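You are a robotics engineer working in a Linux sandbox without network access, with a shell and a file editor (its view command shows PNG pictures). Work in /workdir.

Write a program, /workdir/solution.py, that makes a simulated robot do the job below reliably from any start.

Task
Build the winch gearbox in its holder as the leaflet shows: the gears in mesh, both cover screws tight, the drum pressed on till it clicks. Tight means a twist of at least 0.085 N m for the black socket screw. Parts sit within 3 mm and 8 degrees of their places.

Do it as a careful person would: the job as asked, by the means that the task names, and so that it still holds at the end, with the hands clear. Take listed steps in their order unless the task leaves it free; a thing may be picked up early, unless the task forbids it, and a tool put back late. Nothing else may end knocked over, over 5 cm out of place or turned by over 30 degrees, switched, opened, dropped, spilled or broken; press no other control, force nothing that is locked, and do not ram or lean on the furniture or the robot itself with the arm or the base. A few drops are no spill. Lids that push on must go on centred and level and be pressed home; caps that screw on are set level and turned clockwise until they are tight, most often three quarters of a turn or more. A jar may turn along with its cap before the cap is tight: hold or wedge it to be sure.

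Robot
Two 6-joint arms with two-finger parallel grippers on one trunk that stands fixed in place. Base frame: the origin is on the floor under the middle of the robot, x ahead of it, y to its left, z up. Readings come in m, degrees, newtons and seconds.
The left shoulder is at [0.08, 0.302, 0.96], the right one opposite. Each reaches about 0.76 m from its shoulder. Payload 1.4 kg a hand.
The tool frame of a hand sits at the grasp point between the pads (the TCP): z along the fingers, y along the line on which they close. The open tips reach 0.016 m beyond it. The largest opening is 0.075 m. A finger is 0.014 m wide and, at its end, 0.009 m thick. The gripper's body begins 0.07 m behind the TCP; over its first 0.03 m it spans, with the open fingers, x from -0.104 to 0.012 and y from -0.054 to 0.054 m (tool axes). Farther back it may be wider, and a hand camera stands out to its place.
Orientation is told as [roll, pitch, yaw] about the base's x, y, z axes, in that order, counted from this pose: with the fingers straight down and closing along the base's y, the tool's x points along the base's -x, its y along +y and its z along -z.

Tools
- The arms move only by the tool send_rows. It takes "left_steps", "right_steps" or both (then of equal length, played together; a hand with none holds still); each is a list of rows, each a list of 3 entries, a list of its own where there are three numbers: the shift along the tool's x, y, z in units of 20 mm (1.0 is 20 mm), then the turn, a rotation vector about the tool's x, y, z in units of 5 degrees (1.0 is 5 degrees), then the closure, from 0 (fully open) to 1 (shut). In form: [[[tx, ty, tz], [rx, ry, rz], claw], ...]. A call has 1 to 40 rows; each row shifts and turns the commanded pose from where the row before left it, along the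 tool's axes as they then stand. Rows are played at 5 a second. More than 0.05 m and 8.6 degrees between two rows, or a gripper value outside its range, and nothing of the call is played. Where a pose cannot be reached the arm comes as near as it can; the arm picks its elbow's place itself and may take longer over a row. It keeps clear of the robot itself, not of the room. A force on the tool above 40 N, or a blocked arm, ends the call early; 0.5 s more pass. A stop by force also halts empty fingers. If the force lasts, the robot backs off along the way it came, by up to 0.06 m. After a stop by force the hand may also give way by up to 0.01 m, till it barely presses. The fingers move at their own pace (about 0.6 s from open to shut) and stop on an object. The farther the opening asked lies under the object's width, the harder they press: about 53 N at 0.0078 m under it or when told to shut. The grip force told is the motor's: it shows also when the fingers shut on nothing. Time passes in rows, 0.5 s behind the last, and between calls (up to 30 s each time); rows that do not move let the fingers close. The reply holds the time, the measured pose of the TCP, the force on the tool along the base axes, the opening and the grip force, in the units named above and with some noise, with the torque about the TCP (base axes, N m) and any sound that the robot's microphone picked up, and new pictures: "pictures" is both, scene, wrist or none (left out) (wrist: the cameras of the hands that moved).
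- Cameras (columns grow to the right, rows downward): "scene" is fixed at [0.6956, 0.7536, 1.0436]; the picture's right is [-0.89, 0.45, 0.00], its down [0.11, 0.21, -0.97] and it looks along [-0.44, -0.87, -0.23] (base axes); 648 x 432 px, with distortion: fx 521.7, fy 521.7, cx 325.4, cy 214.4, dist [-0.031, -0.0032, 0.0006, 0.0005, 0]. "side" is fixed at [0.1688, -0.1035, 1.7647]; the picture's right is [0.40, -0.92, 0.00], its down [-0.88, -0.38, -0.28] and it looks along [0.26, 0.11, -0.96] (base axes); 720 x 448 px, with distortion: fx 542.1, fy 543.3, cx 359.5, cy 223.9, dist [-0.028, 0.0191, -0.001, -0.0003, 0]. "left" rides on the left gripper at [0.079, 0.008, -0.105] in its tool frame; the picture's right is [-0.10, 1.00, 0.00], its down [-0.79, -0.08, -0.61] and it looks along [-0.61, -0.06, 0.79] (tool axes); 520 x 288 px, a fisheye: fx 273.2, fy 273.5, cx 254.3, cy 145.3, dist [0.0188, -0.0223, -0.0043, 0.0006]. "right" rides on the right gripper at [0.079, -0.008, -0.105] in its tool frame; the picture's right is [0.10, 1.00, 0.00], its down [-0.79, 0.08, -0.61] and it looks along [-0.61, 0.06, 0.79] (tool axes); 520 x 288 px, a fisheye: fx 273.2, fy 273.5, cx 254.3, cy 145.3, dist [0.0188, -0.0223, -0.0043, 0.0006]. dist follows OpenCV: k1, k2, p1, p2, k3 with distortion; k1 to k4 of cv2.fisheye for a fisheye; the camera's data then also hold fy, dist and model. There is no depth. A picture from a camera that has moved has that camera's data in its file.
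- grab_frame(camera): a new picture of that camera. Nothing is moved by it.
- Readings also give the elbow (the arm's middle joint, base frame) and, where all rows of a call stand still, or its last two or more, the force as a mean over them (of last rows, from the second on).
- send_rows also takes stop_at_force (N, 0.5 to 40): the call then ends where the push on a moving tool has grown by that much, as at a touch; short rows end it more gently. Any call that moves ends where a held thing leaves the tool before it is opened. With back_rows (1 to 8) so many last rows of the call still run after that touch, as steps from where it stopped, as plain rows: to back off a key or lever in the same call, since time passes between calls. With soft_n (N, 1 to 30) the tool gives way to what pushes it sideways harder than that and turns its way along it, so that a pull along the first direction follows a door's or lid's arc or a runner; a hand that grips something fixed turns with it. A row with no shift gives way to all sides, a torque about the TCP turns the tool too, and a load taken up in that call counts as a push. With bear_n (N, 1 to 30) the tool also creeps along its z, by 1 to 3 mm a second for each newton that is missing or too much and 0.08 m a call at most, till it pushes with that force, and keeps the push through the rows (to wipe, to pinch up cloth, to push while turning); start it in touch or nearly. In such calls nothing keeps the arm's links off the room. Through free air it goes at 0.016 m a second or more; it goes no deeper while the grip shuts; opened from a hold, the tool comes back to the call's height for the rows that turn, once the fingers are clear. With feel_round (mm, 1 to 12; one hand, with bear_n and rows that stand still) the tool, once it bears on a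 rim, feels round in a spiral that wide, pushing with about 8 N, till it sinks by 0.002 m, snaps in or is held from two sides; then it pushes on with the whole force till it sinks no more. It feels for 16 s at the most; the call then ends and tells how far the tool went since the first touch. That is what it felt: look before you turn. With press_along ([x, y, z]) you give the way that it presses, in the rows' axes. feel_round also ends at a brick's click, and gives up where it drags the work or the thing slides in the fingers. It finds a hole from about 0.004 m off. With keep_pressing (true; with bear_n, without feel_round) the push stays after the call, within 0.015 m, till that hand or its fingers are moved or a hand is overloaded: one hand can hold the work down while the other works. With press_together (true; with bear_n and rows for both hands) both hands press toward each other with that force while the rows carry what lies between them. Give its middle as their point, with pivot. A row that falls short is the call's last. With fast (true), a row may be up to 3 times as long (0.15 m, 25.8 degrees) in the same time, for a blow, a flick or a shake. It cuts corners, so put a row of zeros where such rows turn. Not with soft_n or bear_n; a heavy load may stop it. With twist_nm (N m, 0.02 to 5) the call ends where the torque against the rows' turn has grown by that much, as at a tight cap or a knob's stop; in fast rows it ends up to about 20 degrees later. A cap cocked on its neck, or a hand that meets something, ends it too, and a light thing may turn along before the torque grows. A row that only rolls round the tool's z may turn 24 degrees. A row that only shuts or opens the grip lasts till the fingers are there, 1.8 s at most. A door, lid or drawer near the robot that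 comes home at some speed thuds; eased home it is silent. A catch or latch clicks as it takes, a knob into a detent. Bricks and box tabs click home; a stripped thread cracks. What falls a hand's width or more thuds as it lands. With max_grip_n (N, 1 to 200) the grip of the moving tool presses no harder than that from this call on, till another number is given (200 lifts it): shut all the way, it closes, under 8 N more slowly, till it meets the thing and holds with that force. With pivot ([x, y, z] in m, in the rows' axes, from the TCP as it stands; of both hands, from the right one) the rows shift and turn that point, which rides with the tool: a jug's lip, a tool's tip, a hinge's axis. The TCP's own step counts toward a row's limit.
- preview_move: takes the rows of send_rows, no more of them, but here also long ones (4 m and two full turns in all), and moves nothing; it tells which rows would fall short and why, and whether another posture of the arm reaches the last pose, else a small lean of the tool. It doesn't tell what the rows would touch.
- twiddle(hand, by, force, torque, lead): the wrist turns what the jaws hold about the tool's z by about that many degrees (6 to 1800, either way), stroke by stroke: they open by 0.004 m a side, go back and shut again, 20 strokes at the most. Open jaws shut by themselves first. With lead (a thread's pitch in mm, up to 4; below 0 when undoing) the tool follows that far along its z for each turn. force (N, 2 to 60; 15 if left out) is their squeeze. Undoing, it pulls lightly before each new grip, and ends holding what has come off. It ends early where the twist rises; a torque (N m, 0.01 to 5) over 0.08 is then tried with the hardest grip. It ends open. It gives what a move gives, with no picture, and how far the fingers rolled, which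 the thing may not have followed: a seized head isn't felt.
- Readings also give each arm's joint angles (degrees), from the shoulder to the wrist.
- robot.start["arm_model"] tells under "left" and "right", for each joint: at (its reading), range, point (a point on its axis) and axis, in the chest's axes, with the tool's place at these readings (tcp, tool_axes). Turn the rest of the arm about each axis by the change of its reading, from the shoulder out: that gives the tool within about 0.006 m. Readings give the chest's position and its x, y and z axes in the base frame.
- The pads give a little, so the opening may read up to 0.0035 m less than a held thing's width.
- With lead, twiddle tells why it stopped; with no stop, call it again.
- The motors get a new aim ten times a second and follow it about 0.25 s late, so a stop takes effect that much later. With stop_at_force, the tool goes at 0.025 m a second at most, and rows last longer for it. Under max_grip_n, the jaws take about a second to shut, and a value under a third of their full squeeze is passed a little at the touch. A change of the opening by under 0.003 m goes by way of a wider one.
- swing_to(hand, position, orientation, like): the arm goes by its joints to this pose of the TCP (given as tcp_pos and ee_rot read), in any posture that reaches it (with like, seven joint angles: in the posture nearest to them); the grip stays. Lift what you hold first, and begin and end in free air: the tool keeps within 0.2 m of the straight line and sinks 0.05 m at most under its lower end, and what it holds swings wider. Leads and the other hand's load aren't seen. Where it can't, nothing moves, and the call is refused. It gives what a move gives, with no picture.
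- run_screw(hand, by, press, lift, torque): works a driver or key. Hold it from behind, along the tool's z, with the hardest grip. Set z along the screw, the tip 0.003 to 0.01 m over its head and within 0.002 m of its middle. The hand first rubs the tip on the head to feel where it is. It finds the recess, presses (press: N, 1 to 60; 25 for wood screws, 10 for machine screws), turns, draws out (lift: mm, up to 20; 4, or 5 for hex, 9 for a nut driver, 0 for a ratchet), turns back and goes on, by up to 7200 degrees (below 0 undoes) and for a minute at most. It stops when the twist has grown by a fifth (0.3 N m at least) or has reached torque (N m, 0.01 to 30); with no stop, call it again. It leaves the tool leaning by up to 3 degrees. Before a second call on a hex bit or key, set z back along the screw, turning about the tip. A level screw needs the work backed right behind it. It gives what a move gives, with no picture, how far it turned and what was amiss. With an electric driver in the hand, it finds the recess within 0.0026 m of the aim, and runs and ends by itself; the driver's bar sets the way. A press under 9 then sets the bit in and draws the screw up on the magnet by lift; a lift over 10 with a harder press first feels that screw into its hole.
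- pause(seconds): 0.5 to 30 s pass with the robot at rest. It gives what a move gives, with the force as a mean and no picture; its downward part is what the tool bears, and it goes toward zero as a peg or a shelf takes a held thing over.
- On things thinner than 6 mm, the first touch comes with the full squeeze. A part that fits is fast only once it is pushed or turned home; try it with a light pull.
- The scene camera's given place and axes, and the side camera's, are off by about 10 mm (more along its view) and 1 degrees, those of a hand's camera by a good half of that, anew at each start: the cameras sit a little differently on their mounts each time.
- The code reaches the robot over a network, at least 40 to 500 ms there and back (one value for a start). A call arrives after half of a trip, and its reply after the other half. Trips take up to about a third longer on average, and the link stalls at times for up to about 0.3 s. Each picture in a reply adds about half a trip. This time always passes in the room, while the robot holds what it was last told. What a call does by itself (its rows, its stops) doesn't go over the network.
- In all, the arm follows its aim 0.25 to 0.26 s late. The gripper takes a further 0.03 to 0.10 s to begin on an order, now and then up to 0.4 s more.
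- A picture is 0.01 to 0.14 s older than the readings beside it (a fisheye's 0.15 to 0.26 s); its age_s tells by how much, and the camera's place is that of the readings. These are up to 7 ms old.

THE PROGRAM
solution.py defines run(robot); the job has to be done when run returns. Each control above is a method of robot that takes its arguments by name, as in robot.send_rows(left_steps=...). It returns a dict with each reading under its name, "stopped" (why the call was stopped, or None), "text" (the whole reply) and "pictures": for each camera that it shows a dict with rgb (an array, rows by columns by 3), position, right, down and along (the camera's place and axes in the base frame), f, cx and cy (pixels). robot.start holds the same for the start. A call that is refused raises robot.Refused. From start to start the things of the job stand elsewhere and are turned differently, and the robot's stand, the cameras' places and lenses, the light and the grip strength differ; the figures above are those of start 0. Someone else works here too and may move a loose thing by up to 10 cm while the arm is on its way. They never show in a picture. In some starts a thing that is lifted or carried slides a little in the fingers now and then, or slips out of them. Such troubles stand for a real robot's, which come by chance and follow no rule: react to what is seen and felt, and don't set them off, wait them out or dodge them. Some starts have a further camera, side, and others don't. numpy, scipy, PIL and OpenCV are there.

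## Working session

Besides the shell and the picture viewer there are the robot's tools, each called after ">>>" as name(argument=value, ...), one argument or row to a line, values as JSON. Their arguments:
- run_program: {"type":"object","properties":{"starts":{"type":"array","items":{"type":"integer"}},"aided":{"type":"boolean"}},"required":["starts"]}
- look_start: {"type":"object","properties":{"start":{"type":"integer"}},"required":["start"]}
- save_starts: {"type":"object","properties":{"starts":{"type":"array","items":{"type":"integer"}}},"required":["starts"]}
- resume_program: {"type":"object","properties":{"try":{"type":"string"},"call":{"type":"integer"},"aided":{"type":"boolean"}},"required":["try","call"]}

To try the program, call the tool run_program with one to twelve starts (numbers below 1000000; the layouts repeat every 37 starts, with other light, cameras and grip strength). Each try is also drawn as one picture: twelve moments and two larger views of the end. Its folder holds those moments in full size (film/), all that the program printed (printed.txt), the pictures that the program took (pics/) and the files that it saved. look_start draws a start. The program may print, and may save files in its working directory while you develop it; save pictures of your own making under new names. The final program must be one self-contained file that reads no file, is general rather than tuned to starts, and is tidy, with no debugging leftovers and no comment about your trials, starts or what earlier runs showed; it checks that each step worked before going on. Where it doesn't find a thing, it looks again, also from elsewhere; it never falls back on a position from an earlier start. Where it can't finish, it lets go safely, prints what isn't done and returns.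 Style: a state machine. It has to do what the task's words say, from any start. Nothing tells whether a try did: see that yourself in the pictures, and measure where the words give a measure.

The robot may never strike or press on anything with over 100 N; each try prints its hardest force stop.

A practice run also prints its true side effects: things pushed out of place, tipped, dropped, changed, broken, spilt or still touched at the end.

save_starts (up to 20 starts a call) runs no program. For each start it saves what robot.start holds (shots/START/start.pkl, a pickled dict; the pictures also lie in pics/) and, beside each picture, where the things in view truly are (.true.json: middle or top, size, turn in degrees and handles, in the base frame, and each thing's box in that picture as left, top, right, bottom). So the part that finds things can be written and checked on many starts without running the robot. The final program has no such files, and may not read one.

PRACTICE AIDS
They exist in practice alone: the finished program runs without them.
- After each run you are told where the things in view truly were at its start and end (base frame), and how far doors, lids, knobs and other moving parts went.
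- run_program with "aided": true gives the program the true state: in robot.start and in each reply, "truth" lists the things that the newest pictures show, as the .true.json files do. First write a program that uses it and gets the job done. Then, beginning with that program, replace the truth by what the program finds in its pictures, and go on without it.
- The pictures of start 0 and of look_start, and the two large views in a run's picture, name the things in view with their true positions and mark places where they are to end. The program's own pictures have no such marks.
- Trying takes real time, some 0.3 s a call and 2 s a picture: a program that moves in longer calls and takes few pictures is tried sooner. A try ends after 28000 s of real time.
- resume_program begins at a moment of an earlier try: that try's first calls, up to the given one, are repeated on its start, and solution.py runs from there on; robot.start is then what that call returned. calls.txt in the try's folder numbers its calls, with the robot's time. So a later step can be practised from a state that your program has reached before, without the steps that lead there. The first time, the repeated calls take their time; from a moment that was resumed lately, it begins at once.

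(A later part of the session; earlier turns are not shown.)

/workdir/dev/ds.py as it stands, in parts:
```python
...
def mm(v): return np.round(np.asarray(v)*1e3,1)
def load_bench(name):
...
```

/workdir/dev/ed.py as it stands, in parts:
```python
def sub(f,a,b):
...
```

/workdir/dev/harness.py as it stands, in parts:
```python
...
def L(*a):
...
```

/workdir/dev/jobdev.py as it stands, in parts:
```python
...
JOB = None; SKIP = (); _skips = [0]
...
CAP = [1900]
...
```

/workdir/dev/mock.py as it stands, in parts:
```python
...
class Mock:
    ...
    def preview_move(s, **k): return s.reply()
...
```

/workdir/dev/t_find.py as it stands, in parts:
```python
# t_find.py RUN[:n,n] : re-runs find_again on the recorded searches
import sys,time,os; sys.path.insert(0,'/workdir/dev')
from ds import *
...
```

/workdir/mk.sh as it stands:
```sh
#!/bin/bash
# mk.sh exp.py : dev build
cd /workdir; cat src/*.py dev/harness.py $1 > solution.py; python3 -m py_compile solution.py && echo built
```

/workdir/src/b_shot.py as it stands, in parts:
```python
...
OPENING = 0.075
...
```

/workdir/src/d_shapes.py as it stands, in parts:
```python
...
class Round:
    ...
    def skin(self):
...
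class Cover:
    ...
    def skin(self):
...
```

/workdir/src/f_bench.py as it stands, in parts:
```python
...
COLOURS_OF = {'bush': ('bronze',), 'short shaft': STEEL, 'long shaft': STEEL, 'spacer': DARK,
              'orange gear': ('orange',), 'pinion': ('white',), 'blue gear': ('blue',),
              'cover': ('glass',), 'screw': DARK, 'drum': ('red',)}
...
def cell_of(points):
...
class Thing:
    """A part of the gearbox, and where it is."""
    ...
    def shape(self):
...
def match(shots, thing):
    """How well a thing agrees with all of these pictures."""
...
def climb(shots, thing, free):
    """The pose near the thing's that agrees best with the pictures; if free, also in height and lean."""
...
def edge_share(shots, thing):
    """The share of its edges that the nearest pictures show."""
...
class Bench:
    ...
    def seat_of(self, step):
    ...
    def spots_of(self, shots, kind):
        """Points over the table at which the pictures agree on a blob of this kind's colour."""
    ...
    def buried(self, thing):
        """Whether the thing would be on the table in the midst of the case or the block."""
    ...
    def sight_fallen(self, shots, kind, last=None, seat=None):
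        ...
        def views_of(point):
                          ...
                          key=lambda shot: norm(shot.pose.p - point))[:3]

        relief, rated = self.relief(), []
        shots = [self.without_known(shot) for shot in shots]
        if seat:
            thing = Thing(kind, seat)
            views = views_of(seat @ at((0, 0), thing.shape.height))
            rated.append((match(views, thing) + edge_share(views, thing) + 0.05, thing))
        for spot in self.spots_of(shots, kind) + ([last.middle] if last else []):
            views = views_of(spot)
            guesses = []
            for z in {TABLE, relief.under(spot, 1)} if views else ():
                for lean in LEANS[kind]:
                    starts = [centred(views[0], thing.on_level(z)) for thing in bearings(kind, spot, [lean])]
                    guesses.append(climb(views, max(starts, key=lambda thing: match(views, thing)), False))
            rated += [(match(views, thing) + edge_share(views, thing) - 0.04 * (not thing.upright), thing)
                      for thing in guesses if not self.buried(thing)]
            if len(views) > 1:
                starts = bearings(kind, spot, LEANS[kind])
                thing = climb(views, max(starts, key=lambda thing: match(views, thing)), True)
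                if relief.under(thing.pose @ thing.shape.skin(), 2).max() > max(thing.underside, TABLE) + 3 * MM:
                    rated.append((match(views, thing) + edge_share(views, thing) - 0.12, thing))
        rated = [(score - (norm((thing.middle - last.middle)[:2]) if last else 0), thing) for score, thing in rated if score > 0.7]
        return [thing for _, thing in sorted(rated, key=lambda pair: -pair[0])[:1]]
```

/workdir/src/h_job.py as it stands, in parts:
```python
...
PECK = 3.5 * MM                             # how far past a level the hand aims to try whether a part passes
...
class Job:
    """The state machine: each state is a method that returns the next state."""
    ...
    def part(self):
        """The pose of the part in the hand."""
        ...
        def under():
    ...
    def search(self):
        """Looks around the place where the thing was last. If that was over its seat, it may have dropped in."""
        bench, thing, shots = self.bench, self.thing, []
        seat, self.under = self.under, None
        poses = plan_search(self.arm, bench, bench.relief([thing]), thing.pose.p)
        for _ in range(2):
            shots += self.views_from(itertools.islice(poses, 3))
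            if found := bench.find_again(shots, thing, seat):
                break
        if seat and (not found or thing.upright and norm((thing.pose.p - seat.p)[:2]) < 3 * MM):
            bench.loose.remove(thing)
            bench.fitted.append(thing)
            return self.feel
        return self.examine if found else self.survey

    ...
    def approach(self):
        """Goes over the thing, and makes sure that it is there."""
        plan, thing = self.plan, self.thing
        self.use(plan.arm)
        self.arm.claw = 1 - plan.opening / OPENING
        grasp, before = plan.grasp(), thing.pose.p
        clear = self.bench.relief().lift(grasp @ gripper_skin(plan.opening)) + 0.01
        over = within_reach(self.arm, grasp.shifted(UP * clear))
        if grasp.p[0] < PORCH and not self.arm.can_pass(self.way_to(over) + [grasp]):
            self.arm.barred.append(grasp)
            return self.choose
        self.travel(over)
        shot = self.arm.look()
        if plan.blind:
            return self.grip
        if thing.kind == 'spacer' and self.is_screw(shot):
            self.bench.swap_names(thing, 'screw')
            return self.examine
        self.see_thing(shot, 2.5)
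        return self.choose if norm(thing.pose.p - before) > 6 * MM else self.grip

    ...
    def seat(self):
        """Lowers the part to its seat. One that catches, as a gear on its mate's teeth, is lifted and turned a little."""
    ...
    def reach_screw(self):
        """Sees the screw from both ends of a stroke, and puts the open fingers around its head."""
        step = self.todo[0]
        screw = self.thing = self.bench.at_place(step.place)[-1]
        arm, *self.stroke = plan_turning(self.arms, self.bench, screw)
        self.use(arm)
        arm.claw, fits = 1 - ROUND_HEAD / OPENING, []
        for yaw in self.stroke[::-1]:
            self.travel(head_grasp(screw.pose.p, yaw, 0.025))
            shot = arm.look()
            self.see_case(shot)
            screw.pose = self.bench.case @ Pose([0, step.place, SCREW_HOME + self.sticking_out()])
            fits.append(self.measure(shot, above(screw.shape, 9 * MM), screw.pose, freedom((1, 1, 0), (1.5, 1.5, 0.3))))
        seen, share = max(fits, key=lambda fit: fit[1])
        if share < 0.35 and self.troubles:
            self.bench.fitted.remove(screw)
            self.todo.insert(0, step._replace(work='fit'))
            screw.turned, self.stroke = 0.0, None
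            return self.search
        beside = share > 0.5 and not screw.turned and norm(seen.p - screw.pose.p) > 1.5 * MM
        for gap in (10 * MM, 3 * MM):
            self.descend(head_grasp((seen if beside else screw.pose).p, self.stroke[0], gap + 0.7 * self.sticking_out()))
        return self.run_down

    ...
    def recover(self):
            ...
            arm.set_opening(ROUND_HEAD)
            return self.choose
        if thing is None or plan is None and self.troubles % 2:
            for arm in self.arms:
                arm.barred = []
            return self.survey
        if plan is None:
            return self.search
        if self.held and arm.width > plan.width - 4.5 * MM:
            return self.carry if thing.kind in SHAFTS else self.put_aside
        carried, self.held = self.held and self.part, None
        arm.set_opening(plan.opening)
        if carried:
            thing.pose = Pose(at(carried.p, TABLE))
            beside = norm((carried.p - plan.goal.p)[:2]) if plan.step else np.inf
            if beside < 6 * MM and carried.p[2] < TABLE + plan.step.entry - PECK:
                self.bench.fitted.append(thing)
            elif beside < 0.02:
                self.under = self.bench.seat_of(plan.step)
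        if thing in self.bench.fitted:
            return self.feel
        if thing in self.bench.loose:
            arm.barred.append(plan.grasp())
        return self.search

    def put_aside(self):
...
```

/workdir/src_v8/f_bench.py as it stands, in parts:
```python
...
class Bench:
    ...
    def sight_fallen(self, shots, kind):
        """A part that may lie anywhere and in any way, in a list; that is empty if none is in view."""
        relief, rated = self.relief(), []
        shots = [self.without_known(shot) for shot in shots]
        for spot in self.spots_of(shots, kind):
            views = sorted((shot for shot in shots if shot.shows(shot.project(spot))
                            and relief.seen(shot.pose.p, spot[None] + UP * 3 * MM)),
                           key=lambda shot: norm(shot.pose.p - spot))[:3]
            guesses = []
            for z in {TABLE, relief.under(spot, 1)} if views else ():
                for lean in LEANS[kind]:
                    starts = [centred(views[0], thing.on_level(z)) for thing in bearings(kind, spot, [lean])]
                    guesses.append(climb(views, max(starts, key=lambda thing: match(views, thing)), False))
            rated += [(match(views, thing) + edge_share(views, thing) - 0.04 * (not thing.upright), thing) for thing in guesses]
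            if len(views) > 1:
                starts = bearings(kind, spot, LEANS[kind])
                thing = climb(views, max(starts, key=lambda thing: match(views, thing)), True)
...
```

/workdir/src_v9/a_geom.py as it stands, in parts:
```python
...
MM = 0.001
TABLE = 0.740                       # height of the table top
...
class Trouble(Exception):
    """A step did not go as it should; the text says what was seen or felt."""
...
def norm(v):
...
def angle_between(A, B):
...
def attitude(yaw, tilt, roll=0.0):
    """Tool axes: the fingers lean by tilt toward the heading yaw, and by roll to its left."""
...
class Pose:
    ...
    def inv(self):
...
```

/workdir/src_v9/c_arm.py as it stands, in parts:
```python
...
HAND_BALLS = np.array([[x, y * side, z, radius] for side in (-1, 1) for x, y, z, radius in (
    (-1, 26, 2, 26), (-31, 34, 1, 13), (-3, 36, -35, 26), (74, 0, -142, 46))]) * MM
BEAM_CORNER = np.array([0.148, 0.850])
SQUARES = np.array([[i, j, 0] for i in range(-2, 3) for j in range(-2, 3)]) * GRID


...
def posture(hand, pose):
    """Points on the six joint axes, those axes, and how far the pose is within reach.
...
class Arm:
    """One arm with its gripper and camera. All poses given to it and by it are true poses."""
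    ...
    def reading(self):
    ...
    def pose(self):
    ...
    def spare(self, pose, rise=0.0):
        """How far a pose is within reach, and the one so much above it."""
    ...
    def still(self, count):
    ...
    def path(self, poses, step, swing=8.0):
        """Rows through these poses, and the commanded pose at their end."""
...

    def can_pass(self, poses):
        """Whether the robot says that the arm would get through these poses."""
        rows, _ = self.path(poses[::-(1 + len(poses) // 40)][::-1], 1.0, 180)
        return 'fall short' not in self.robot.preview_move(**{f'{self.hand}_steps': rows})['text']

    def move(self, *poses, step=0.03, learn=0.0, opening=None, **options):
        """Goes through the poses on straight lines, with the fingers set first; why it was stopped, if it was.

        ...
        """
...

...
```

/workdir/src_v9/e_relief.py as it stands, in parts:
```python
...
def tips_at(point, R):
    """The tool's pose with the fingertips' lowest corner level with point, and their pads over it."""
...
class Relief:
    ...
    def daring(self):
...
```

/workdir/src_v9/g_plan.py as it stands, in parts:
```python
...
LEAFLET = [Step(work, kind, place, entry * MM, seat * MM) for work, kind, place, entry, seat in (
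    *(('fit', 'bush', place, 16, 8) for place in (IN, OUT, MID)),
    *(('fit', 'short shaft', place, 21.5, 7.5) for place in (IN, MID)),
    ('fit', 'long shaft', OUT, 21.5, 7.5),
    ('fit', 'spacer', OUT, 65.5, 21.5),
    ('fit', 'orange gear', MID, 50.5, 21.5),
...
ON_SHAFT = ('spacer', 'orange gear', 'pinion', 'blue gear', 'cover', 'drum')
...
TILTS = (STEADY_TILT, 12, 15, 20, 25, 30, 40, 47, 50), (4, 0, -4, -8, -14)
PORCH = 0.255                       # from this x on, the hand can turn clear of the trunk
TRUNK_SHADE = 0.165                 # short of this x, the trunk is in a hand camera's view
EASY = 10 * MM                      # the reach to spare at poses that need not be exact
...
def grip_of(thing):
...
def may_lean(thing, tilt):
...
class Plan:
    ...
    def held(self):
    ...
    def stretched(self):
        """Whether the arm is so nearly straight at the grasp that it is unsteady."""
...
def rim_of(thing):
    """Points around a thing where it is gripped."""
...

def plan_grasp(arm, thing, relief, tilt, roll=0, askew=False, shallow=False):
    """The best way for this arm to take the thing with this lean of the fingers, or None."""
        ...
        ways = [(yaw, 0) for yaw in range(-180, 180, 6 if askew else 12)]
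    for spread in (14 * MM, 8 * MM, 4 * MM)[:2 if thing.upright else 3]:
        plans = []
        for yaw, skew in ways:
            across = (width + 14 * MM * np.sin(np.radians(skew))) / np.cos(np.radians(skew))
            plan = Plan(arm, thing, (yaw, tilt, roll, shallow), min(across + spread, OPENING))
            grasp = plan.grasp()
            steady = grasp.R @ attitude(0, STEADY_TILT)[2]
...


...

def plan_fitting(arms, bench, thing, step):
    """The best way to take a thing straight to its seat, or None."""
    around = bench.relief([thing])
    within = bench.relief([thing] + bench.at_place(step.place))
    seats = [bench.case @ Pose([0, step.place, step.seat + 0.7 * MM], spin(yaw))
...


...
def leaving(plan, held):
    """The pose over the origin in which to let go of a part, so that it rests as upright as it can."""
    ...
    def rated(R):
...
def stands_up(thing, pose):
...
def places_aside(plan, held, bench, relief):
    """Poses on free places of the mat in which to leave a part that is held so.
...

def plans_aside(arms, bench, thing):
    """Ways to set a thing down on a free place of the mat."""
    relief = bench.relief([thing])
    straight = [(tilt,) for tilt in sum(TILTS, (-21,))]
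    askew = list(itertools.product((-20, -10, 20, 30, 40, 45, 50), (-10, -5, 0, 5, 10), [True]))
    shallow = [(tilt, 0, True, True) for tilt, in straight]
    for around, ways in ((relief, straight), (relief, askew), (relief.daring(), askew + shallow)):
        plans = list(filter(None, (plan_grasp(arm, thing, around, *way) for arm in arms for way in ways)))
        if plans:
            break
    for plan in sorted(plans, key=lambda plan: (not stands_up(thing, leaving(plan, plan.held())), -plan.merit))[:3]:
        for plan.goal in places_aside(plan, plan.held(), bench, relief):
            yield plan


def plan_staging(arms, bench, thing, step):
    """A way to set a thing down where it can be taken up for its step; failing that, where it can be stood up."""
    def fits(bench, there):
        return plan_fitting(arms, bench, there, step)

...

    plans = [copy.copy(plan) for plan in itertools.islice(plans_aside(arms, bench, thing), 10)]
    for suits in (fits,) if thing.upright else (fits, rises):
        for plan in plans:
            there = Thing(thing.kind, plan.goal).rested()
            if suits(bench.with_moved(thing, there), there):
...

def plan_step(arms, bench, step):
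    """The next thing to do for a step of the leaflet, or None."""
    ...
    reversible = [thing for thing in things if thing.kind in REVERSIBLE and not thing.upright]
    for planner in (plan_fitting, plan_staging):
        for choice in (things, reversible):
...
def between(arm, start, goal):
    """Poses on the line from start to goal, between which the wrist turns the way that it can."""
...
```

View /workdir/v/a.png

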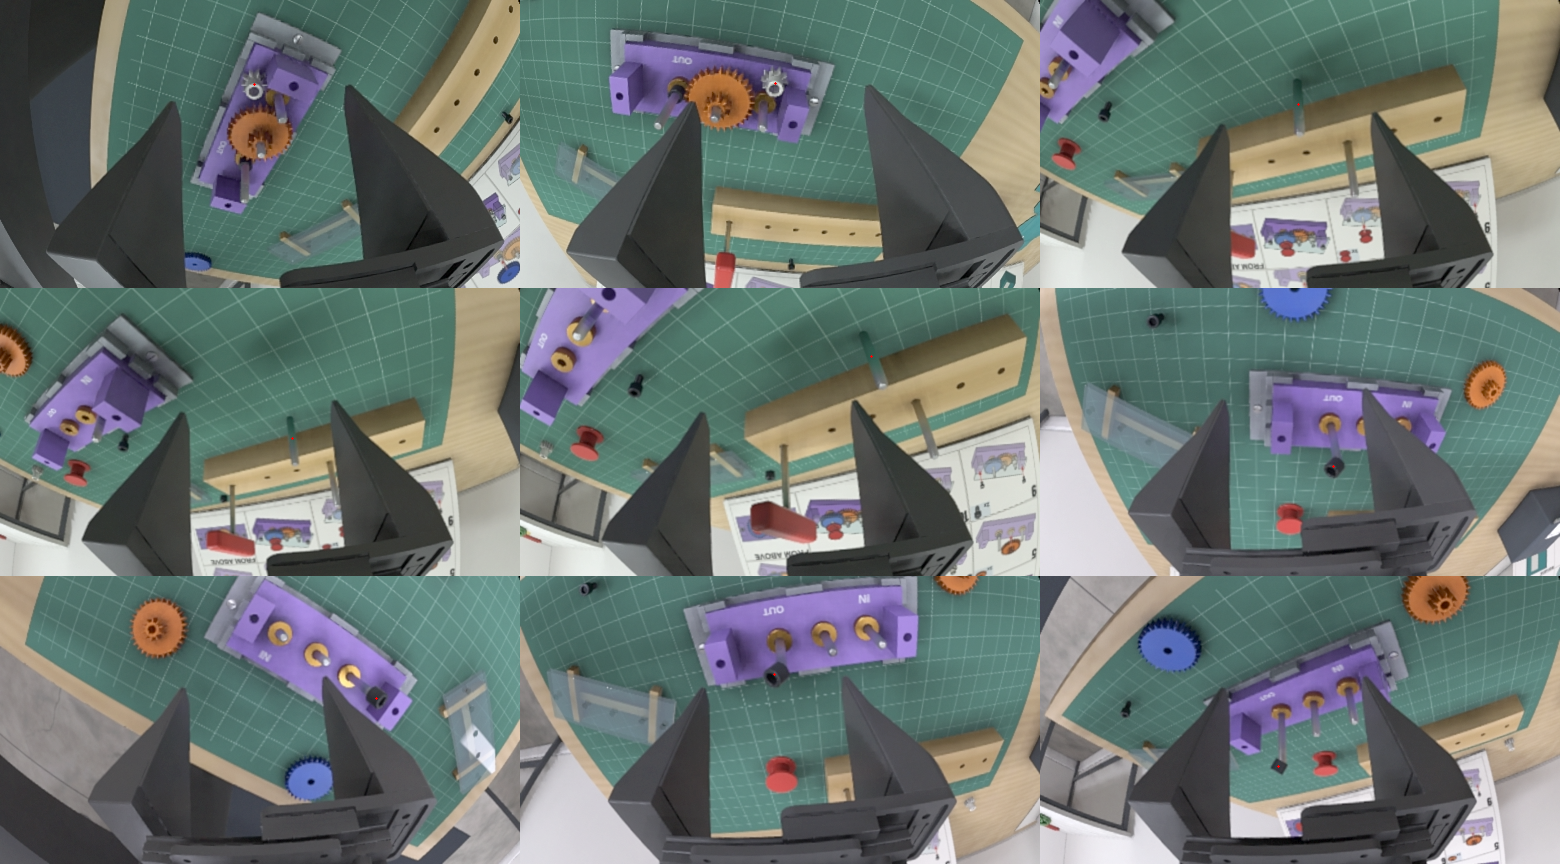

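```bash
cd /workdir && cat > /tmp/e2.py <<'E'
import sys; sys.path.insert(0,'/workdir/dev')
from ed import *
f='src/f_bench.py'
sub(f,"'pinion': ('white',), ","'pinion': ('white', 'grey'), ")
sub(f,"""        for spot in self.spots_of(shots, kind) + ([last.middle] if last else []):
""","""        if last and (views := views_of(last.middle)):
            thing = climb(views, Thing(kind, last.pose), False)
            rated.append((match(views, thing) + edge_share(views, thing) + 0.03, thing))
        for spot in self.spots_of(shots, kind):
""")
sub(f,"""            rated += [(match(views, thing) + edge_share(views, thing) - 0.04 * (not thing.upright), thing)
                      for thing in guesses if not self.buried(thing)]
""","""            rated += [(match(views, thing) + edge_share(views, thing) - 0.04 * (not thing.upright), thing) for thing in guesses]
""")
sub(f,"rated.append((match(views, thing) + edge_share(views, thing) - 0.12, thing))","rated.append((match(views, thing) + max(edge_share(views, thing), 0.32) - 0.12, thing))")
sub(f,"""        rated = [(score - (norm((thing.middle - last.middle)[:2]) if last else 0), thing) for score, thing in rated if score > 0.7]
""","""        rated = [(score - (norm((thing.middle - last.middle)[:2]) if last else 0), thing)
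                 for score, thing in rated if score > 0.7 and not self.buried(thing)]
""")
f='src/g_plan.py'
between(f,"def plan_grasp(arm,","    for spread in (14",'''def sides_of(thing):
    """The headings, counted from its own, from which a thing has to be taken; only None if any will do."""
    return (-90, 90) if thing.kind == 'cover' else (0, 180) if 8 < thing.lean < 172 else (None,)


def plan_grasp(arm, thing, relief, side, tilt, roll=0, askew=False, shallow=False):
    """The best way for this arm to take the thing from this side with this lean of the fingers, or None."""
    width, sight = grip_of(thing).width, rim_of(thing)
    if side is None:
        ways = [(yaw, 0) for yaw in range(-180, 180, 6 if askew else 12)]
    else:
        skews = (0,) if not askew else range(-25, 26, 5) if thing.kind == 'cover' else range(-45, 46, 15)
        ways = [(side + skew, abs(skew)) for skew in skews]
''')
sub(f,'''def plan_fitting(arms, bench, thing, step):
    """The best way to take a thing straight to its seat, or None."""
    around = bench.relief([thing])
''','''def plan_fitting(arms, bench, thing, step, daring=False):
    """The best way to take a thing straight to its seat, or None. A daring one has little room or reach to spare."""
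    around = bench.relief([thing])
''')
sub(f,"""    plans = []
    for arm, tilts in itertools.product(arms, TILTS):
        for tilt in (tilt for tilt in tilts if may_lean(thing, tilt - thing.lean)):
            plan = plan_grasp(arm, thing, around, tilt)
            if plan and not plan.stretched() and may_lean(""","""    if daring:
        around, within = around.daring(), within.daring()
    plans = []
    for arm, side, tilts in itertools.product(arms, sides_of(thing), TILTS):
        for tilt in (tilt for tilt in tilts if may_lean(thing, tilt - thing.lean)):
            plan = plan_grasp(arm, thing, around, side, tilt)
            if plan and (daring or not plan.stretched()) and may_lean(""")
between(f,"def plans_aside(arms, bench, thing):","def plan_staging(",'''def plans_aside(arms, bench, thing):
    """Ways to set a thing down on a free place of the mat, with a few places for each of a few grasps."""
    relief = bench.relief([thing])
    straight = [(tilt,) for tilt in sum(TILTS, (-21,))]
    askew = list(itertools.product((-20, -10, 20, 30, 40, 45, 50), (-10, -5, 0, 5, 10), [True]))
    shallow = [(tilt, 0, True, True) for tilt, in straight]
    for around, ways in ((relief, straight), (relief, askew), (relief.daring(), askew + shallow)):
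        plans = filter(None, (plan_grasp(arm, thing, around, side, *way)
                              for arm in arms for side in sides_of(thing) for way in ways))
        tried = []
        for plan in sorted(plans, key=lambda plan: (not stands_up(thing, leaving(plan, plan.held())), -plan.merit)):
            grasp = plan.grasp()
            if len(tried) < 4 and all(arm is not plan.arm or angle_between(R, grasp.R) > 25 for arm, R in tried):
                tried.append((plan.arm, grasp.R))
                for plan.goal in itertools.islice(places_aside(plan, plan.held(), bench, relief), 6):
                    yield copy.copy(plan)


''')
sub(f,"    plans = [copy.copy(plan) for plan in itertools.islice(plans_aside(arms, bench, thing), 10)]\n    for suits in (fits,) if thing.upright else (fits, rises):\n        for plan in plans:\n",
"    plans = []\n    for suits in (fits,) if thing.upright else (fits, rises):\n        for plan in plans[:] or itertools.islice(plans_aside(arms, bench, thing), 24):\n            plans.append(plan)\n")
sub(f,"for planner in (plan_fitting, plan_staging):","for planner in (plan_fitting, plan_staging, functools.partial(plan_fitting, daring=True)):")
f='src/c_arm.py'
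sub(f,"(-1, 26, 2, 26), (-31, 34, 1, 13), (-3, 36, -35, 26), (74, 0, -142, 46))]) * MM","(-1, 26, 2, 26), (-31, 34, 1, 13), (-3, 36, -35, 26), (74, 0, -142, 46), (-80, 35, -80, 40))]) * MM")
between(f,"    def can_pass(self, poses):","    def move(",'''    def can_pass(self, poses):
        """Whether the robot says that the arm would get through these poses without meeting its body."""
        rows, _ = self.path(poses[::-(1 + len(poses) // 40)][::-1], 1.0, 180)
        text = self.robot.preview_move(**{f'{self.hand}_steps': rows})['text']
        return "robot's body" not in text and f'{len(rows)} (row' not in text

''')
f='src/h_job.py'
sub(f,"if grasp.p[0] < PORCH and not self.arm.can_pass(","if not self.arm.can_pass(")
sub(f,"""        if seat and (not found or thing.upright and norm((thing.pose.p - seat.p)[:2]) < 3 * MM):
""","""        if seat and (thing.upright and norm((thing.pose.p - seat.p)[:2]) < 3 * MM if found else thing.kind not in ON_SHAFT):
""")
sub(f,"""        if self.held and arm.width > plan.width - 4.5 * MM:
            return""","""        if self.held and arm.width > plan.width - 4.5 * MM:
            if not plan.step:
                arm.barred.append(plan.goal @ self.held.inv())
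            return""")
between(f,"""            if beside < 6 * MM and carried.p[2]""","""        return self.search

    def put_aside""","""            if beside < 6 * MM and carried.p[2] < TABLE + plan.step.entry - PECK:
                self.bench.fitted.append(thing)
                return self.feel
            self.under = self.bench.seat_of(plan.step) if beside < 0.02 else None
        elif thing in self.bench.fitted:
            self.bench.fitted.remove(thing)
            self.under = thing.pose = self.bench.seat_of(plan.step)
        elif thing in self.bench.loose:
            arm.barred.append(plan.grasp())
""")
E
python3 /tmp/e2.py && grep -n "plan_grasp\|can_pass" dev/*.py | cut -c1-120; grep -rhE "preview|fall short" runs/039_start*/log.txt | cut -c1-330 | sort | uniq -c | sort -rn | head; timeout 550 python3 dev/t_find.py 041_start6:204,215 041_start14:185,189,263,269 041_start26 041_start24:248,253,269,275 039_start38 039_start65 2>&1 | cut -c1-200
```

```text
041_start6 204 3 spacer True  [ 342.6 -142.5  760.5] 0 0 | true (array([ 343.2, -141.2,  760. ]), -103.0, 0) 0.7s
041_start6 215 2 spacer True  [ 342.4 -142.   761.5] 90 90 | true (array([ 343.2, -141.2,  760. ]), -103.0, 0) 0.6s
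041_start14 185 3 spacer True seat [324.4  16.3 745.5] 77 90 | true (array([323.9,  16.1, 745. ]), 73.0, 90) 0.3s
041_start14 189 2 spacer True  [324.7  15.6 745.5] 77 90 | true (array([323.9,  16.1, 745. ]), 73.0, 90) 0.3s
041_start14 263 3 pinion True seat [371.6  62.3 780. ] 0 0 | true (array([370.9,  62.1, 779. ]), 137.0, 180) 1.0s
041_start14 269 6 pinion True seat [371.1  61.8 778.8] -52 45 | true (array([370.9,  62.1, 779. ]), 137.0, 180) 2.5s
041_start26 160 3 spacer False seat [382.6 -22.3 744.5] 0 0 | true (array([380.2, -25. , 807. ]), 61.0, 37) 0.3s
041_start26 167 6 spacer True seat [382.5 -24.4 804.8] 34 128 | true (array([380.2, -25. , 807. ]), 61.0, 37) 0.6s
041_start24 248 3 pinion True seat [302.5  82.9 765. ] 0 0 | true (array([302.4,  83.2, 765. ]), 95.0, 0) 0.7s
041_start24 253 2 pinion True  [304.9  82.5 765. ] 0 0 | true (array([302.4,  83.2, 765. ]), 95.0, 0) 0.8s
041_start24 269 3 pinion False  [185.4 -46.5 749. ] -180 180 | true (array([302.4,  83.2, 765. ]), 95.0, 0) 0.2s
041_start24 275 6 pinion True  [305.4  89.2 769. ] -2 105 | true (array([302.4,  83.2, 765. ]), 95.0, 0) 0.6s
039_start38 185 3 orange gear True  [308.3 -33.7 749. ] 0 0 | true (array([308., -34., 749.]), 146.0, 0) 0.4s
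039_start38 190 2 orange gear True  [308.6 -33.4 749. ] 0 0 | true (array([308., -34., 749.]), 146.0, 0) 0.3s
039_start38 336 2 screw True  [578.6  88.6 748. ] 0 0 | true (array([579.,  88., 748.]), -12.0, 0) 0.4s
039_start38 351 3 screw False  [578.8  87.6 748. ] 0 0 | true (array([577.,  78., 744.]), -17.0, 76) 0.1s
039_start38 384 2 screw False  [735.2 -93.9 744.8] 180 75 | true (array([577.,  78., 744.]), -17.0, 76) 0.5s
039_start38 390 3 screw True  [682.3 -99.9 781.3] 36 60 | true (array([577.,  78., 744.]), -17.0, 76) 0.6s
039_start38 394 2 screw True  [ 682.3 -101.   781.3] 36 60 | true (array([577.,  78., 744.]), -17.0, 76) 1.0s
039_start38 428 2 screw False  [736.3 -93.7 744.8] 180 75 | true (array([577.,  78., 744.]), -17.0, 76) 0.4s
039_start38 434 3 screw True  [684.3 -99.8 779. ] 28 56 | true (array([577.,  78., 744.]), -17.0, 76) 0.5s
039_start38 438 2 screw True  [ 685.  -101.6  779. ] 13 56 | true (array([577.,  78., 744.]), -17.0, 76) 0.9s
039_start38 451 3 screw True  [ 679.6 -103.4  786.8] 34 75 | true (array([577.,  78., 744.]), -17.0, 76) 0.5s
039_start38 455 2 screw True  [ 682.  -102.8  783.6] 36 68 | true (array([577.,  78., 744.]), -17.0, 76) 0.8s
039_start38 489 2 screw True  [ 683.9 -103.1  783.8] 11 75 | true (array([577.,  78., 744.]), -17.0, 76) 0.9s
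039_start65 76 3 bush True seat [279.9  78.3 754.8] 0 0 | true (array([279.4,  78.2, 755. ]), -36.0, 0) 1.2s
039_start65 80 2 bush True  [279.3  78.1 762.8] 0 0 | true (array([279.4,  78.2, 755. ]), -36.0, 0) 0.6s
039_start65 84 2 bush True  [478.4 398.3 746.8] 0 0 | true (array([478.4, 398.2, 747. ]), -45.0, 0) 0.4s
039_start65 199 2 bush True  [369.5  51.8 746.8] 45 0 | true (array([369.4,  52.2, 747. ]), 4.0, 0) 0.4s
039_start65 213 3 bush True  [367.7 -44.  746.8] 0 0 | true (array([367.4, -45.8, 747. ]), -2.0, 0) 0.5s
039_start65 217 2 bush True  [367.7 -44.8 746.8] 0 0 | true (array([367.4, -45.8, 747. ]), -2.0, 0) 0.4s
039_start65 330 2 bush True  [369.4  50.9 746.8] -15 0 | true (array([369.4,  51.2, 747. ]), -21.0, 0) 0.4s
039_start65 440 2 bush True  [368.2  50.1 746.8] 1 0 | true (array([368.4,  50.2, 747. ]), -20.0, 0) 0.5s
039_start65 556 2 bush True  [367.4  51.9 746.8] 0 0 | true (array([368.4,  52.2, 747. ]), -20.0, 0) 0.6s
039_start65 672 2 bush True  [369.8  53.1 746.8] 0 0 | true (array([369.4,  52.2, 747. ]), -21.0, 0) 0.4s
```

```bash
cd /workdir && cat > /tmp/e3.py <<'E'
import sys; sys.path.insert(0,'/workdir/dev')
from ed import *
f='src/c_arm.py'
between(f,"    def can_pass(self, poses):","    def move(",'''    def can_pass(self, poses):
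        """Whether the robot says that its own body does not keep the arm from the last of these poses.

        Close to the trunk, the whole way has to be free.
        """
        rows, _ = self.path(poses[::-(1 + len(poses) // 40)][::-1], 1.0, 180)
        text = self.robot.preview_move(**{f'{self.hand}_steps': rows})['text']
        if poses[-1].p[0] < PORCH:
            return 'fall short' not in text
        return "robot's body" not in text or f'{len(rows)} (row' not in text

''')
sub(f,"BEAM_CORNER = np.array([0.148, 0.850])\n","BEAM_CORNER = np.array([0.148, 0.850])\nPORCH = 0.255                               # from this x on, the hand can turn clear of the trunk\n")
sub('src/g_plan.py',"PORCH = 0.255                       # from this x on, the hand can turn clear of the trunk\n","")
f='src/f_bench.py'
sub(f,"""                if relief.under(thing.pose @ thing.shape.skin(), 2).max() > max(thing.underside, TABLE) + 3 * MM:
""","""                skin = thing.pose @ thing.shape.skin()
                if relief.under(skin, 2).max() > max(thing.underside, TABLE) + 3 * MM and not self.ground[cell_of(skin)].any():
""")
sub(f,"for score, thing in rated if score > 0.7 and not self.buried(thing)]","for score, thing in rated if score > 0.7 and self.table[cell_of(thing.middle)] and not self.buried(thing)]")
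E
python3 /tmp/e3.py; V=1 python3 dev/t_find.py 041_start6:215 | cut -c1-150;  python3 dev/t_find.py 039_start38:390,451,489 | cut -c1-150; cat > /tmp/c12.py <<'E'
import sys,time; sys.path.insert(0,'/workdir/dev')
from ds import *
B,A,S=load_bench('041_start12_277'); step=LEAFLET[10]
t0=time.time(); p=plan_step(A,B,step); print(p.arm.hand,p.angles,p.step,mm(p.goal.p),round(p.goal.yaw),time.time()-t0)
for x,yaw in ((262,-132),(262,-168),(262,-100),(280,-168),(300,180),(240,-90),(240,-110),(184,0),(184,15)):
    print(x,yaw,mm(posture('left',tips_at(np.array([x*MM,.029,.742]),attitude(yaw,8)))[2]))
E
python3 /tmp/c12.py; W=200 ./lg.sh 041_start29 225 245
```

```text
     [ 342.2 -141.5  760.5] 0 0 2 0.7 0.28
     [ 347.2 -143.8  744.5] 0 0 2 0.43 0.36
     [ 347.2 -144.4  745.5] 131 90 2 0.46 0.45
     [ 342.4 -141.6  760.5] 0 0 2 0.71 0.32
     [ 342.4 -142.   761.5] 90 90 2 0.69 0.42
     [ 347.7 -144.   744.5] 0 0 2 0.44 0.38
     [ 347.1 -144.5  745.5] 126 90 2 0.46 0.34
     [ 342.4 -141.6  760.5] 0 0 2 0.7 0.3
     [ 341.8 -142.   761.5] 94 90 2 0.68 0.36
     [ 342.  -142.   761.3] -173 14 2 0.69 0.31
041_start6 215 2 spacer True  [ 342.4 -142.   761.5] 90 90 | true (array([ 343.2, -141.2,  760. ]), -103.0, 0) 0.7s
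039_start38 390 3 screw False  [735.2 -93.9 744.8] 180 75 | true (array([577.,  78., 744.]), -17.0, 76) 0.6s
039_start38 451 3 screw False  [ 677.3 -103.4  786.8] 37 75 | true (array([577.,  78., 744.]), -17.0, 76) 0.6s
039_start38 489 2 screw False  [ 684.2 -103.4  783.8] 4 75 | true (array([577.,  78., 744.]), -17.0, 76) 1.1s
right (-90, 8, 0, False) None [ 393. -181.  740.] 45 1.2158489227294922
262 -132 2.6
262 -168 0.4
262 -100 20.6
280 -168 7.5
300 180 -22.6
240 -90 15.5
240 -110 -4.1
184 0 -7.0
184 15 -7.0
225 move _inject 3 [-1.5, -1 , 72.3] F [-0 0 1] w 53.90 
225 ## DROP blue gear [338.6 -22.5 812.3] rel [-1.5 -23 72.3] w 0.00
225 !! TROUBLE dropped on purpose
225 == recover blue gear
226 set_opening _inject 2 [338.6 -23.1 830.4] F [0 -1 1] w 61.90 
226 == search blue gear
227 move _inject 16 [316.6 -28.7 800.3] F [0 -0 1] w 75.10 
228 snap _inject 1 [316.6 -28.6 800.3] F [-0 0 1] w 75.10 
228 look views_from [-0.4 0.6 -1.9] 
229 move _inject 30 [373.5 -14.2 828.1] F [1 0 1] w 75.10 
230 snap _inject 1 [373.4 -14.2 828 ] F [-0 0 1] w 75.10 
230 look views_from [-0.4 0.6 -1.3] 
231 move _inject 10 [293.4 8.3 824.4] F [-0 1 2] w 75.10 
232 snap _inject 1 [293.3 8.3 824.4] F [-0 0 1] w 75.10 
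232 look views_from [-0.1 0.5 -0.4] 
232 found blue gear [262.8 29.1 744.5] 0 0 ([0.252, 0.029, 0.744], 0, -163.0) examine
232 == examine blue gear
233 move _inject 30 [266.9 48.7 797.5] F [0 -0 2] w 75.10 
234 snap _inject 1 [266.8 48.7 797.5] F [-0 -0 2] w 75.10 
234 look views_from [0.6 -0 -0 ] 
235 move _inject 28 [265.3 37.6 801.2] F [-0 -1 2] w 75.10 
236 snap _inject 1 [265.3 37.7 801.2] F [-0 0 2] w 75.10 
236 look views_from [-0.1 0.6 -0.3] 
236 see_thing [262.3 28.7 740 ] d [0 0 0 -0.6 -0.1 -0 ] share 0.96 ([0.252, 0.029, 0.744], 0, -163.0)
236 likeness 0.95
236 see_thing [262.3 28.6 740 ] d [0 0 0 -0 -0.1 0 ] share 0.83 ([0.252, 0.029, 0.744], 0, -163.0)
236 likeness 0.97
236 found blue gear [262.3 28.6 744.5] 0 0 ([0.252, 0.029, 0.744], 0, -163.0) choose
236 == choose blue gear
236 plan blue gear [262.3 28.6 740 ] left (-132, 8, 0, False) 62.00 goal [340 -21.5 771.2] -60 step 9.22 tilt 8
236 == approach blue gear
237 move _inject 38 [262.6 28.2 817.8] F [-0 -1 2] w 61.80 
238 snap _inject 1 [263.1 28.5 817.8] F [-0 -0 2] w 61.80 
238 look approach [-0.1 0.2 -0.8] 
238 see_thing [262.3 28.9 740 ] d [0 0 0 0.1 0.3 -0 ] share 0.96 ([0.252, 0.029, 0.744], 0, -163.0)
238 likeness 0.97
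238 == grip blue gear
239 move _inject 14 [262.4 28.9 811.8] F [-1 2 1] w 61.80 left hand out of reach, approached as far as the arm can: row 2 (row 2: the arm would meet the robot's body; short by 0.003 m and 0.0 degrees)
240 snap _inject 1 [262.4 28.9 811.8] F [-1 1 0] w 61.80 
240 look grip [0.3 0.2 0.1] 
240 see_thing [262.3 28.8 740 ] d [0 0 0 -0.1 -0.1 0 ] share 0.83 ([0.252, 0.029, 0.744], 0, -163.0)
240 likeness 0.96
241 move _inject 15 [262.7 29.1 811.8] F [-1 1 1] w 61.80 left hand out of reach, approached as far as the arm can: row 1 (row 1: the arm would meet the robot's body; short by 0.004 m and 0.0 degrees)
242 set_opening _inject 2 [262.5 28.2 811.2] F [-0 0 -0] w 0.00 
242 !! TROUBLE the fingers stand 0 mm apart on the blue gear
242 == recover blue gear
243 set_opening _inject 2 [262.5 28.2 811.3] F [0 -0 -0] w 61.80 
243 == search blue gear
244 move _inject 30 [285 74.8 792.7] F [1 0 2] w 74.50 
245 snap _inject 1 [284.9 74.9 792.7] F [-0 -0 1] w 74.50 
245 look views_from [0.7 -0.2 0.5] 
```

```bash
cd /workdir && cp -r src src_v10 && cat > ex/e26.py <<'E'
# dev only: drops each shaft once on purpose while it is carried, and stops after the shafts
CAP[0] = 900
_INJ = {}
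_send_plain = Arm.send
def _inject(self, rows, aim, **k):
    if not _INJ:
        r = np.random.default_rng(int(abs(sum(self.robot.start['left_tcp_pos']) * 1e7 + sum(self.robot.start['right_ee_rot']) * 1e5)))
        _INJ.update(plan={s: r.uniform(.55, .8) for s in (3, 4, 5)}); L('## INJECT PLAN', _INJ['plan'])
    n = len(LEAFLET) - len(JOB.todo); left = _INJ['plan'].get(n)
    if left is None or not JOB.held or k or not JOB.plan.step or len(rows) < 12: return _send_plain(self, rows, aim, **k)
    left = int(left * len(rows))
    del _INJ['plan'][n]; loose = 1 - (self.width + .008) / OPENING
    rows = (rows + self.still(4))[:left + 4]; rows = rows[:left] + [[a, b, loose] for a, b, _ in rows[left:]]
    _send_plain(self, rows, aim); self.aim = self.reading()
    _send_plain(self, [[[0, 0, 0], [0, 0, 0], loose]] * 3, self.aim); self.reply = dict(self.reply, **{self.hand + '_gripper_width': 0.0})
    L('## DROP', JOB.thing.kind, mm(JOB.part.p), 'rel', mm(JOB.bench.case.inv() @ JOB.part.p), 'w', mm(self.width))
    raise Trouble('dropped on purpose')
Arm.send = _inject
_done = Job.done
def _d(self):
    if len(LEAFLET) - len(self.todo) >= 5: raise ValueError('shafts done')
    return _done(self)
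Job.done = _d
_run_state = Job.recover
def _r(self):
    if self.troubles > 3: raise ValueError('too many troubles')
    return _run_state(self)
Job.recover = _r
E
cat dev/jobdev.py | head -70; (timeout 100 python3 dev/mock.py 5 1 ex/none.py | tail -4)
```

```text
# ---- logging wrappers ----
def _truth(kind, p):
    c = [t for t in REC.truth or [] if all(w in t['name'] for w in kind.split())]
    t = min(c, key=lambda t: norm(np.array(t['centre']) - p)) if c else None
    return t and (t['centre'], t['tilt'], t['yaw'])
def _sounds(r): return ' | '.join(l for l in r['text'].split('\n') if not any(k in l for k in ('left_', 'right_', 'chest', 't: ', 'joints allow', 'stopped in')))
def _state(name):
    f = getattr(Job, name)
    def g(self):
        L('==', name, self.todo[0].kind if self.todo else '')
        try: nxt = f(self)
        except Trouble as e: L('!! TROUBLE', e); raise
        if name == 'choose' and self.plan and self.todo:
            p = self.plan; L('   plan', p.thing.kind, mm(p.thing.pose.p), p.arm.hand, p.angles, mm(p.opening), 'goal', mm(p.goal.p), round((p.goal @ p.held().inv()).yaw), 'step' if p.step else 'ASIDE', p.merit, 'BLIND' * bool(p.blind), 'tilt', round((p.goal @ p.held().inv()).tilt))
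        if name in ('search', 'examine'):
            t = self.thing; L('   found', t.kind, mm(t.middle), round(t.pose.yaw), round(t.lean), _truth(t.kind, t.middle), nxt.__name__)
        if name == 'survey':
            b = self.bench; L('   case', mm(b.case.p), b.case.yaw, 'block', b.block and mm(b.block.p), *[f'{t.kind}{"~" * int(not t.upright)} {np.round(t.pose.p * 1e3).astype(int)}' for t in b.loose])
        return nxt
    g.__name__ = name; setattr(Job, name, g)
STATES = 'orient survey search examine choose approach grip carry set_down thread seat feel inspect take_again reach_screw run_down tighten check_screw press recover put_aside finish'.split()
_measure = Job.measure
def _m(self, shot, outline, pose, cov, search=2.0):
    out, share = _measure(self, shot, outline, pose, cov, search); who = sys._getframe(1).f_code.co_name
    L('     ', who, mm(out.p), 'd', dm(out.minus(pose)), f'share {share:.2f}', '' if shot.located else 'UNLOCATED', _truth(self.thing.kind, out.p) or '' if who != 'see_case' else '')
    if who != 'see_case':
        big = np.ptp(outline(UP)[0], axis=0).max() > .06; zoomed(shot, [(outline, out)], who, 165 if big else 70)
    return out, share
Job.measure = _m
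_send = Arm.send
def _s(self, rows, aim, **k):
    if REC.t > CAP[0]: L('## CAP'); raise ValueError('cap')
    r = _send(self, rows, aim, **k); who = [sys._getframe(i).f_code.co_name for i in (1, 2, 3)]
    if who[0] == 'snap': return r
    p = (self.pose @ JOB.held).p if JOB.held else self.pose.p
    near = JOB.held and JOB.plan.step and JOB.bench.case.inv() @ p - [0, JOB.plan.step.place, 0]
    L('        ', who[2] if who[1] == 'sink' else '', who[1], who[0], len(rows), ('rel', mm(near)) if JOB.held and JOB.plan.step and norm(near[:2]) < .02 else mm(p), 'F', self.force.round(0), 'w', mm(self.width), 'STOP' * bool(r), ('T', self.value('wrist_torque')[2], round(self.pose.yaw)) if who[0] == 'twist' or who[1] == 'run_down' else '', _sounds(self.reply)[:300])
    return r
Arm.send = _s
_look = Arm.look
def _l(self, picture=None):
    fresh = picture is None
    if fresh: picture = self.snap(); was = self.pose
    s = _look(self, picture); who = sys._getframe(1).f_code.co_name
    if fresh:
        rel = JOB.held and JOB.plan.step and who == 'thread' and mm(JOB.bench.case.inv() @ JOB.part.p - [0, JOB.plan.step.place, 0])
        L('      look', who, mm(self.pose.p - was.p), '' if s.located else 'UNLOCATED', rel if isinstance(rel, np.ndarray) else '')
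    return s
Arm.look = _l
_sb = Job.see_block
def _sb1(self, shot):
    was = self.thing.pose.p; o = _sb(self, shot); L('      see_block', o, mm(self.thing.pose.p), mm(self.thing.pose.p - was), _truth(self.thing.kind, was)); return o
Job.see_block = _sb1
JOB = None; SKIP = (); _skips = [0]
def dev_main(robot):
    global JOB
    for n in STATES:
        if hasattr(Job, n): _state(n)
    JOB = Job(robot)
    if SKIP:
        f = Job.survey
        def survey(self):
            n = f(self); self.todo = [s for k, s in enumerate(LEAFLET) if k not in SKIP]; Job.survey = f; return n
        Job.survey = survey
    JOB.run()
def skip_failures(most=3):
    _recover = Job.recover
    def recover(self):
        nxt = _recover(self)
        if not self.held and self.troubles > most:
sim 868 calls 275 real 17 left 0
```

```bash
cd /workdir && ./mk.sh "dev/jobdev.py ex/e26.py"
(nohup python3 dev/t_det.py > /tmp/det.txt 2>&1; nohup python3 dev/t_plan.py 33 6 12 14 20 21 23 24 26 27 29 30 32 36 1 28 35 31 18 > /tmp/plan.txt 2>&1) > /dev/null 2>&1 &
sleep 1; echo ok
```

```text
built
ok
```

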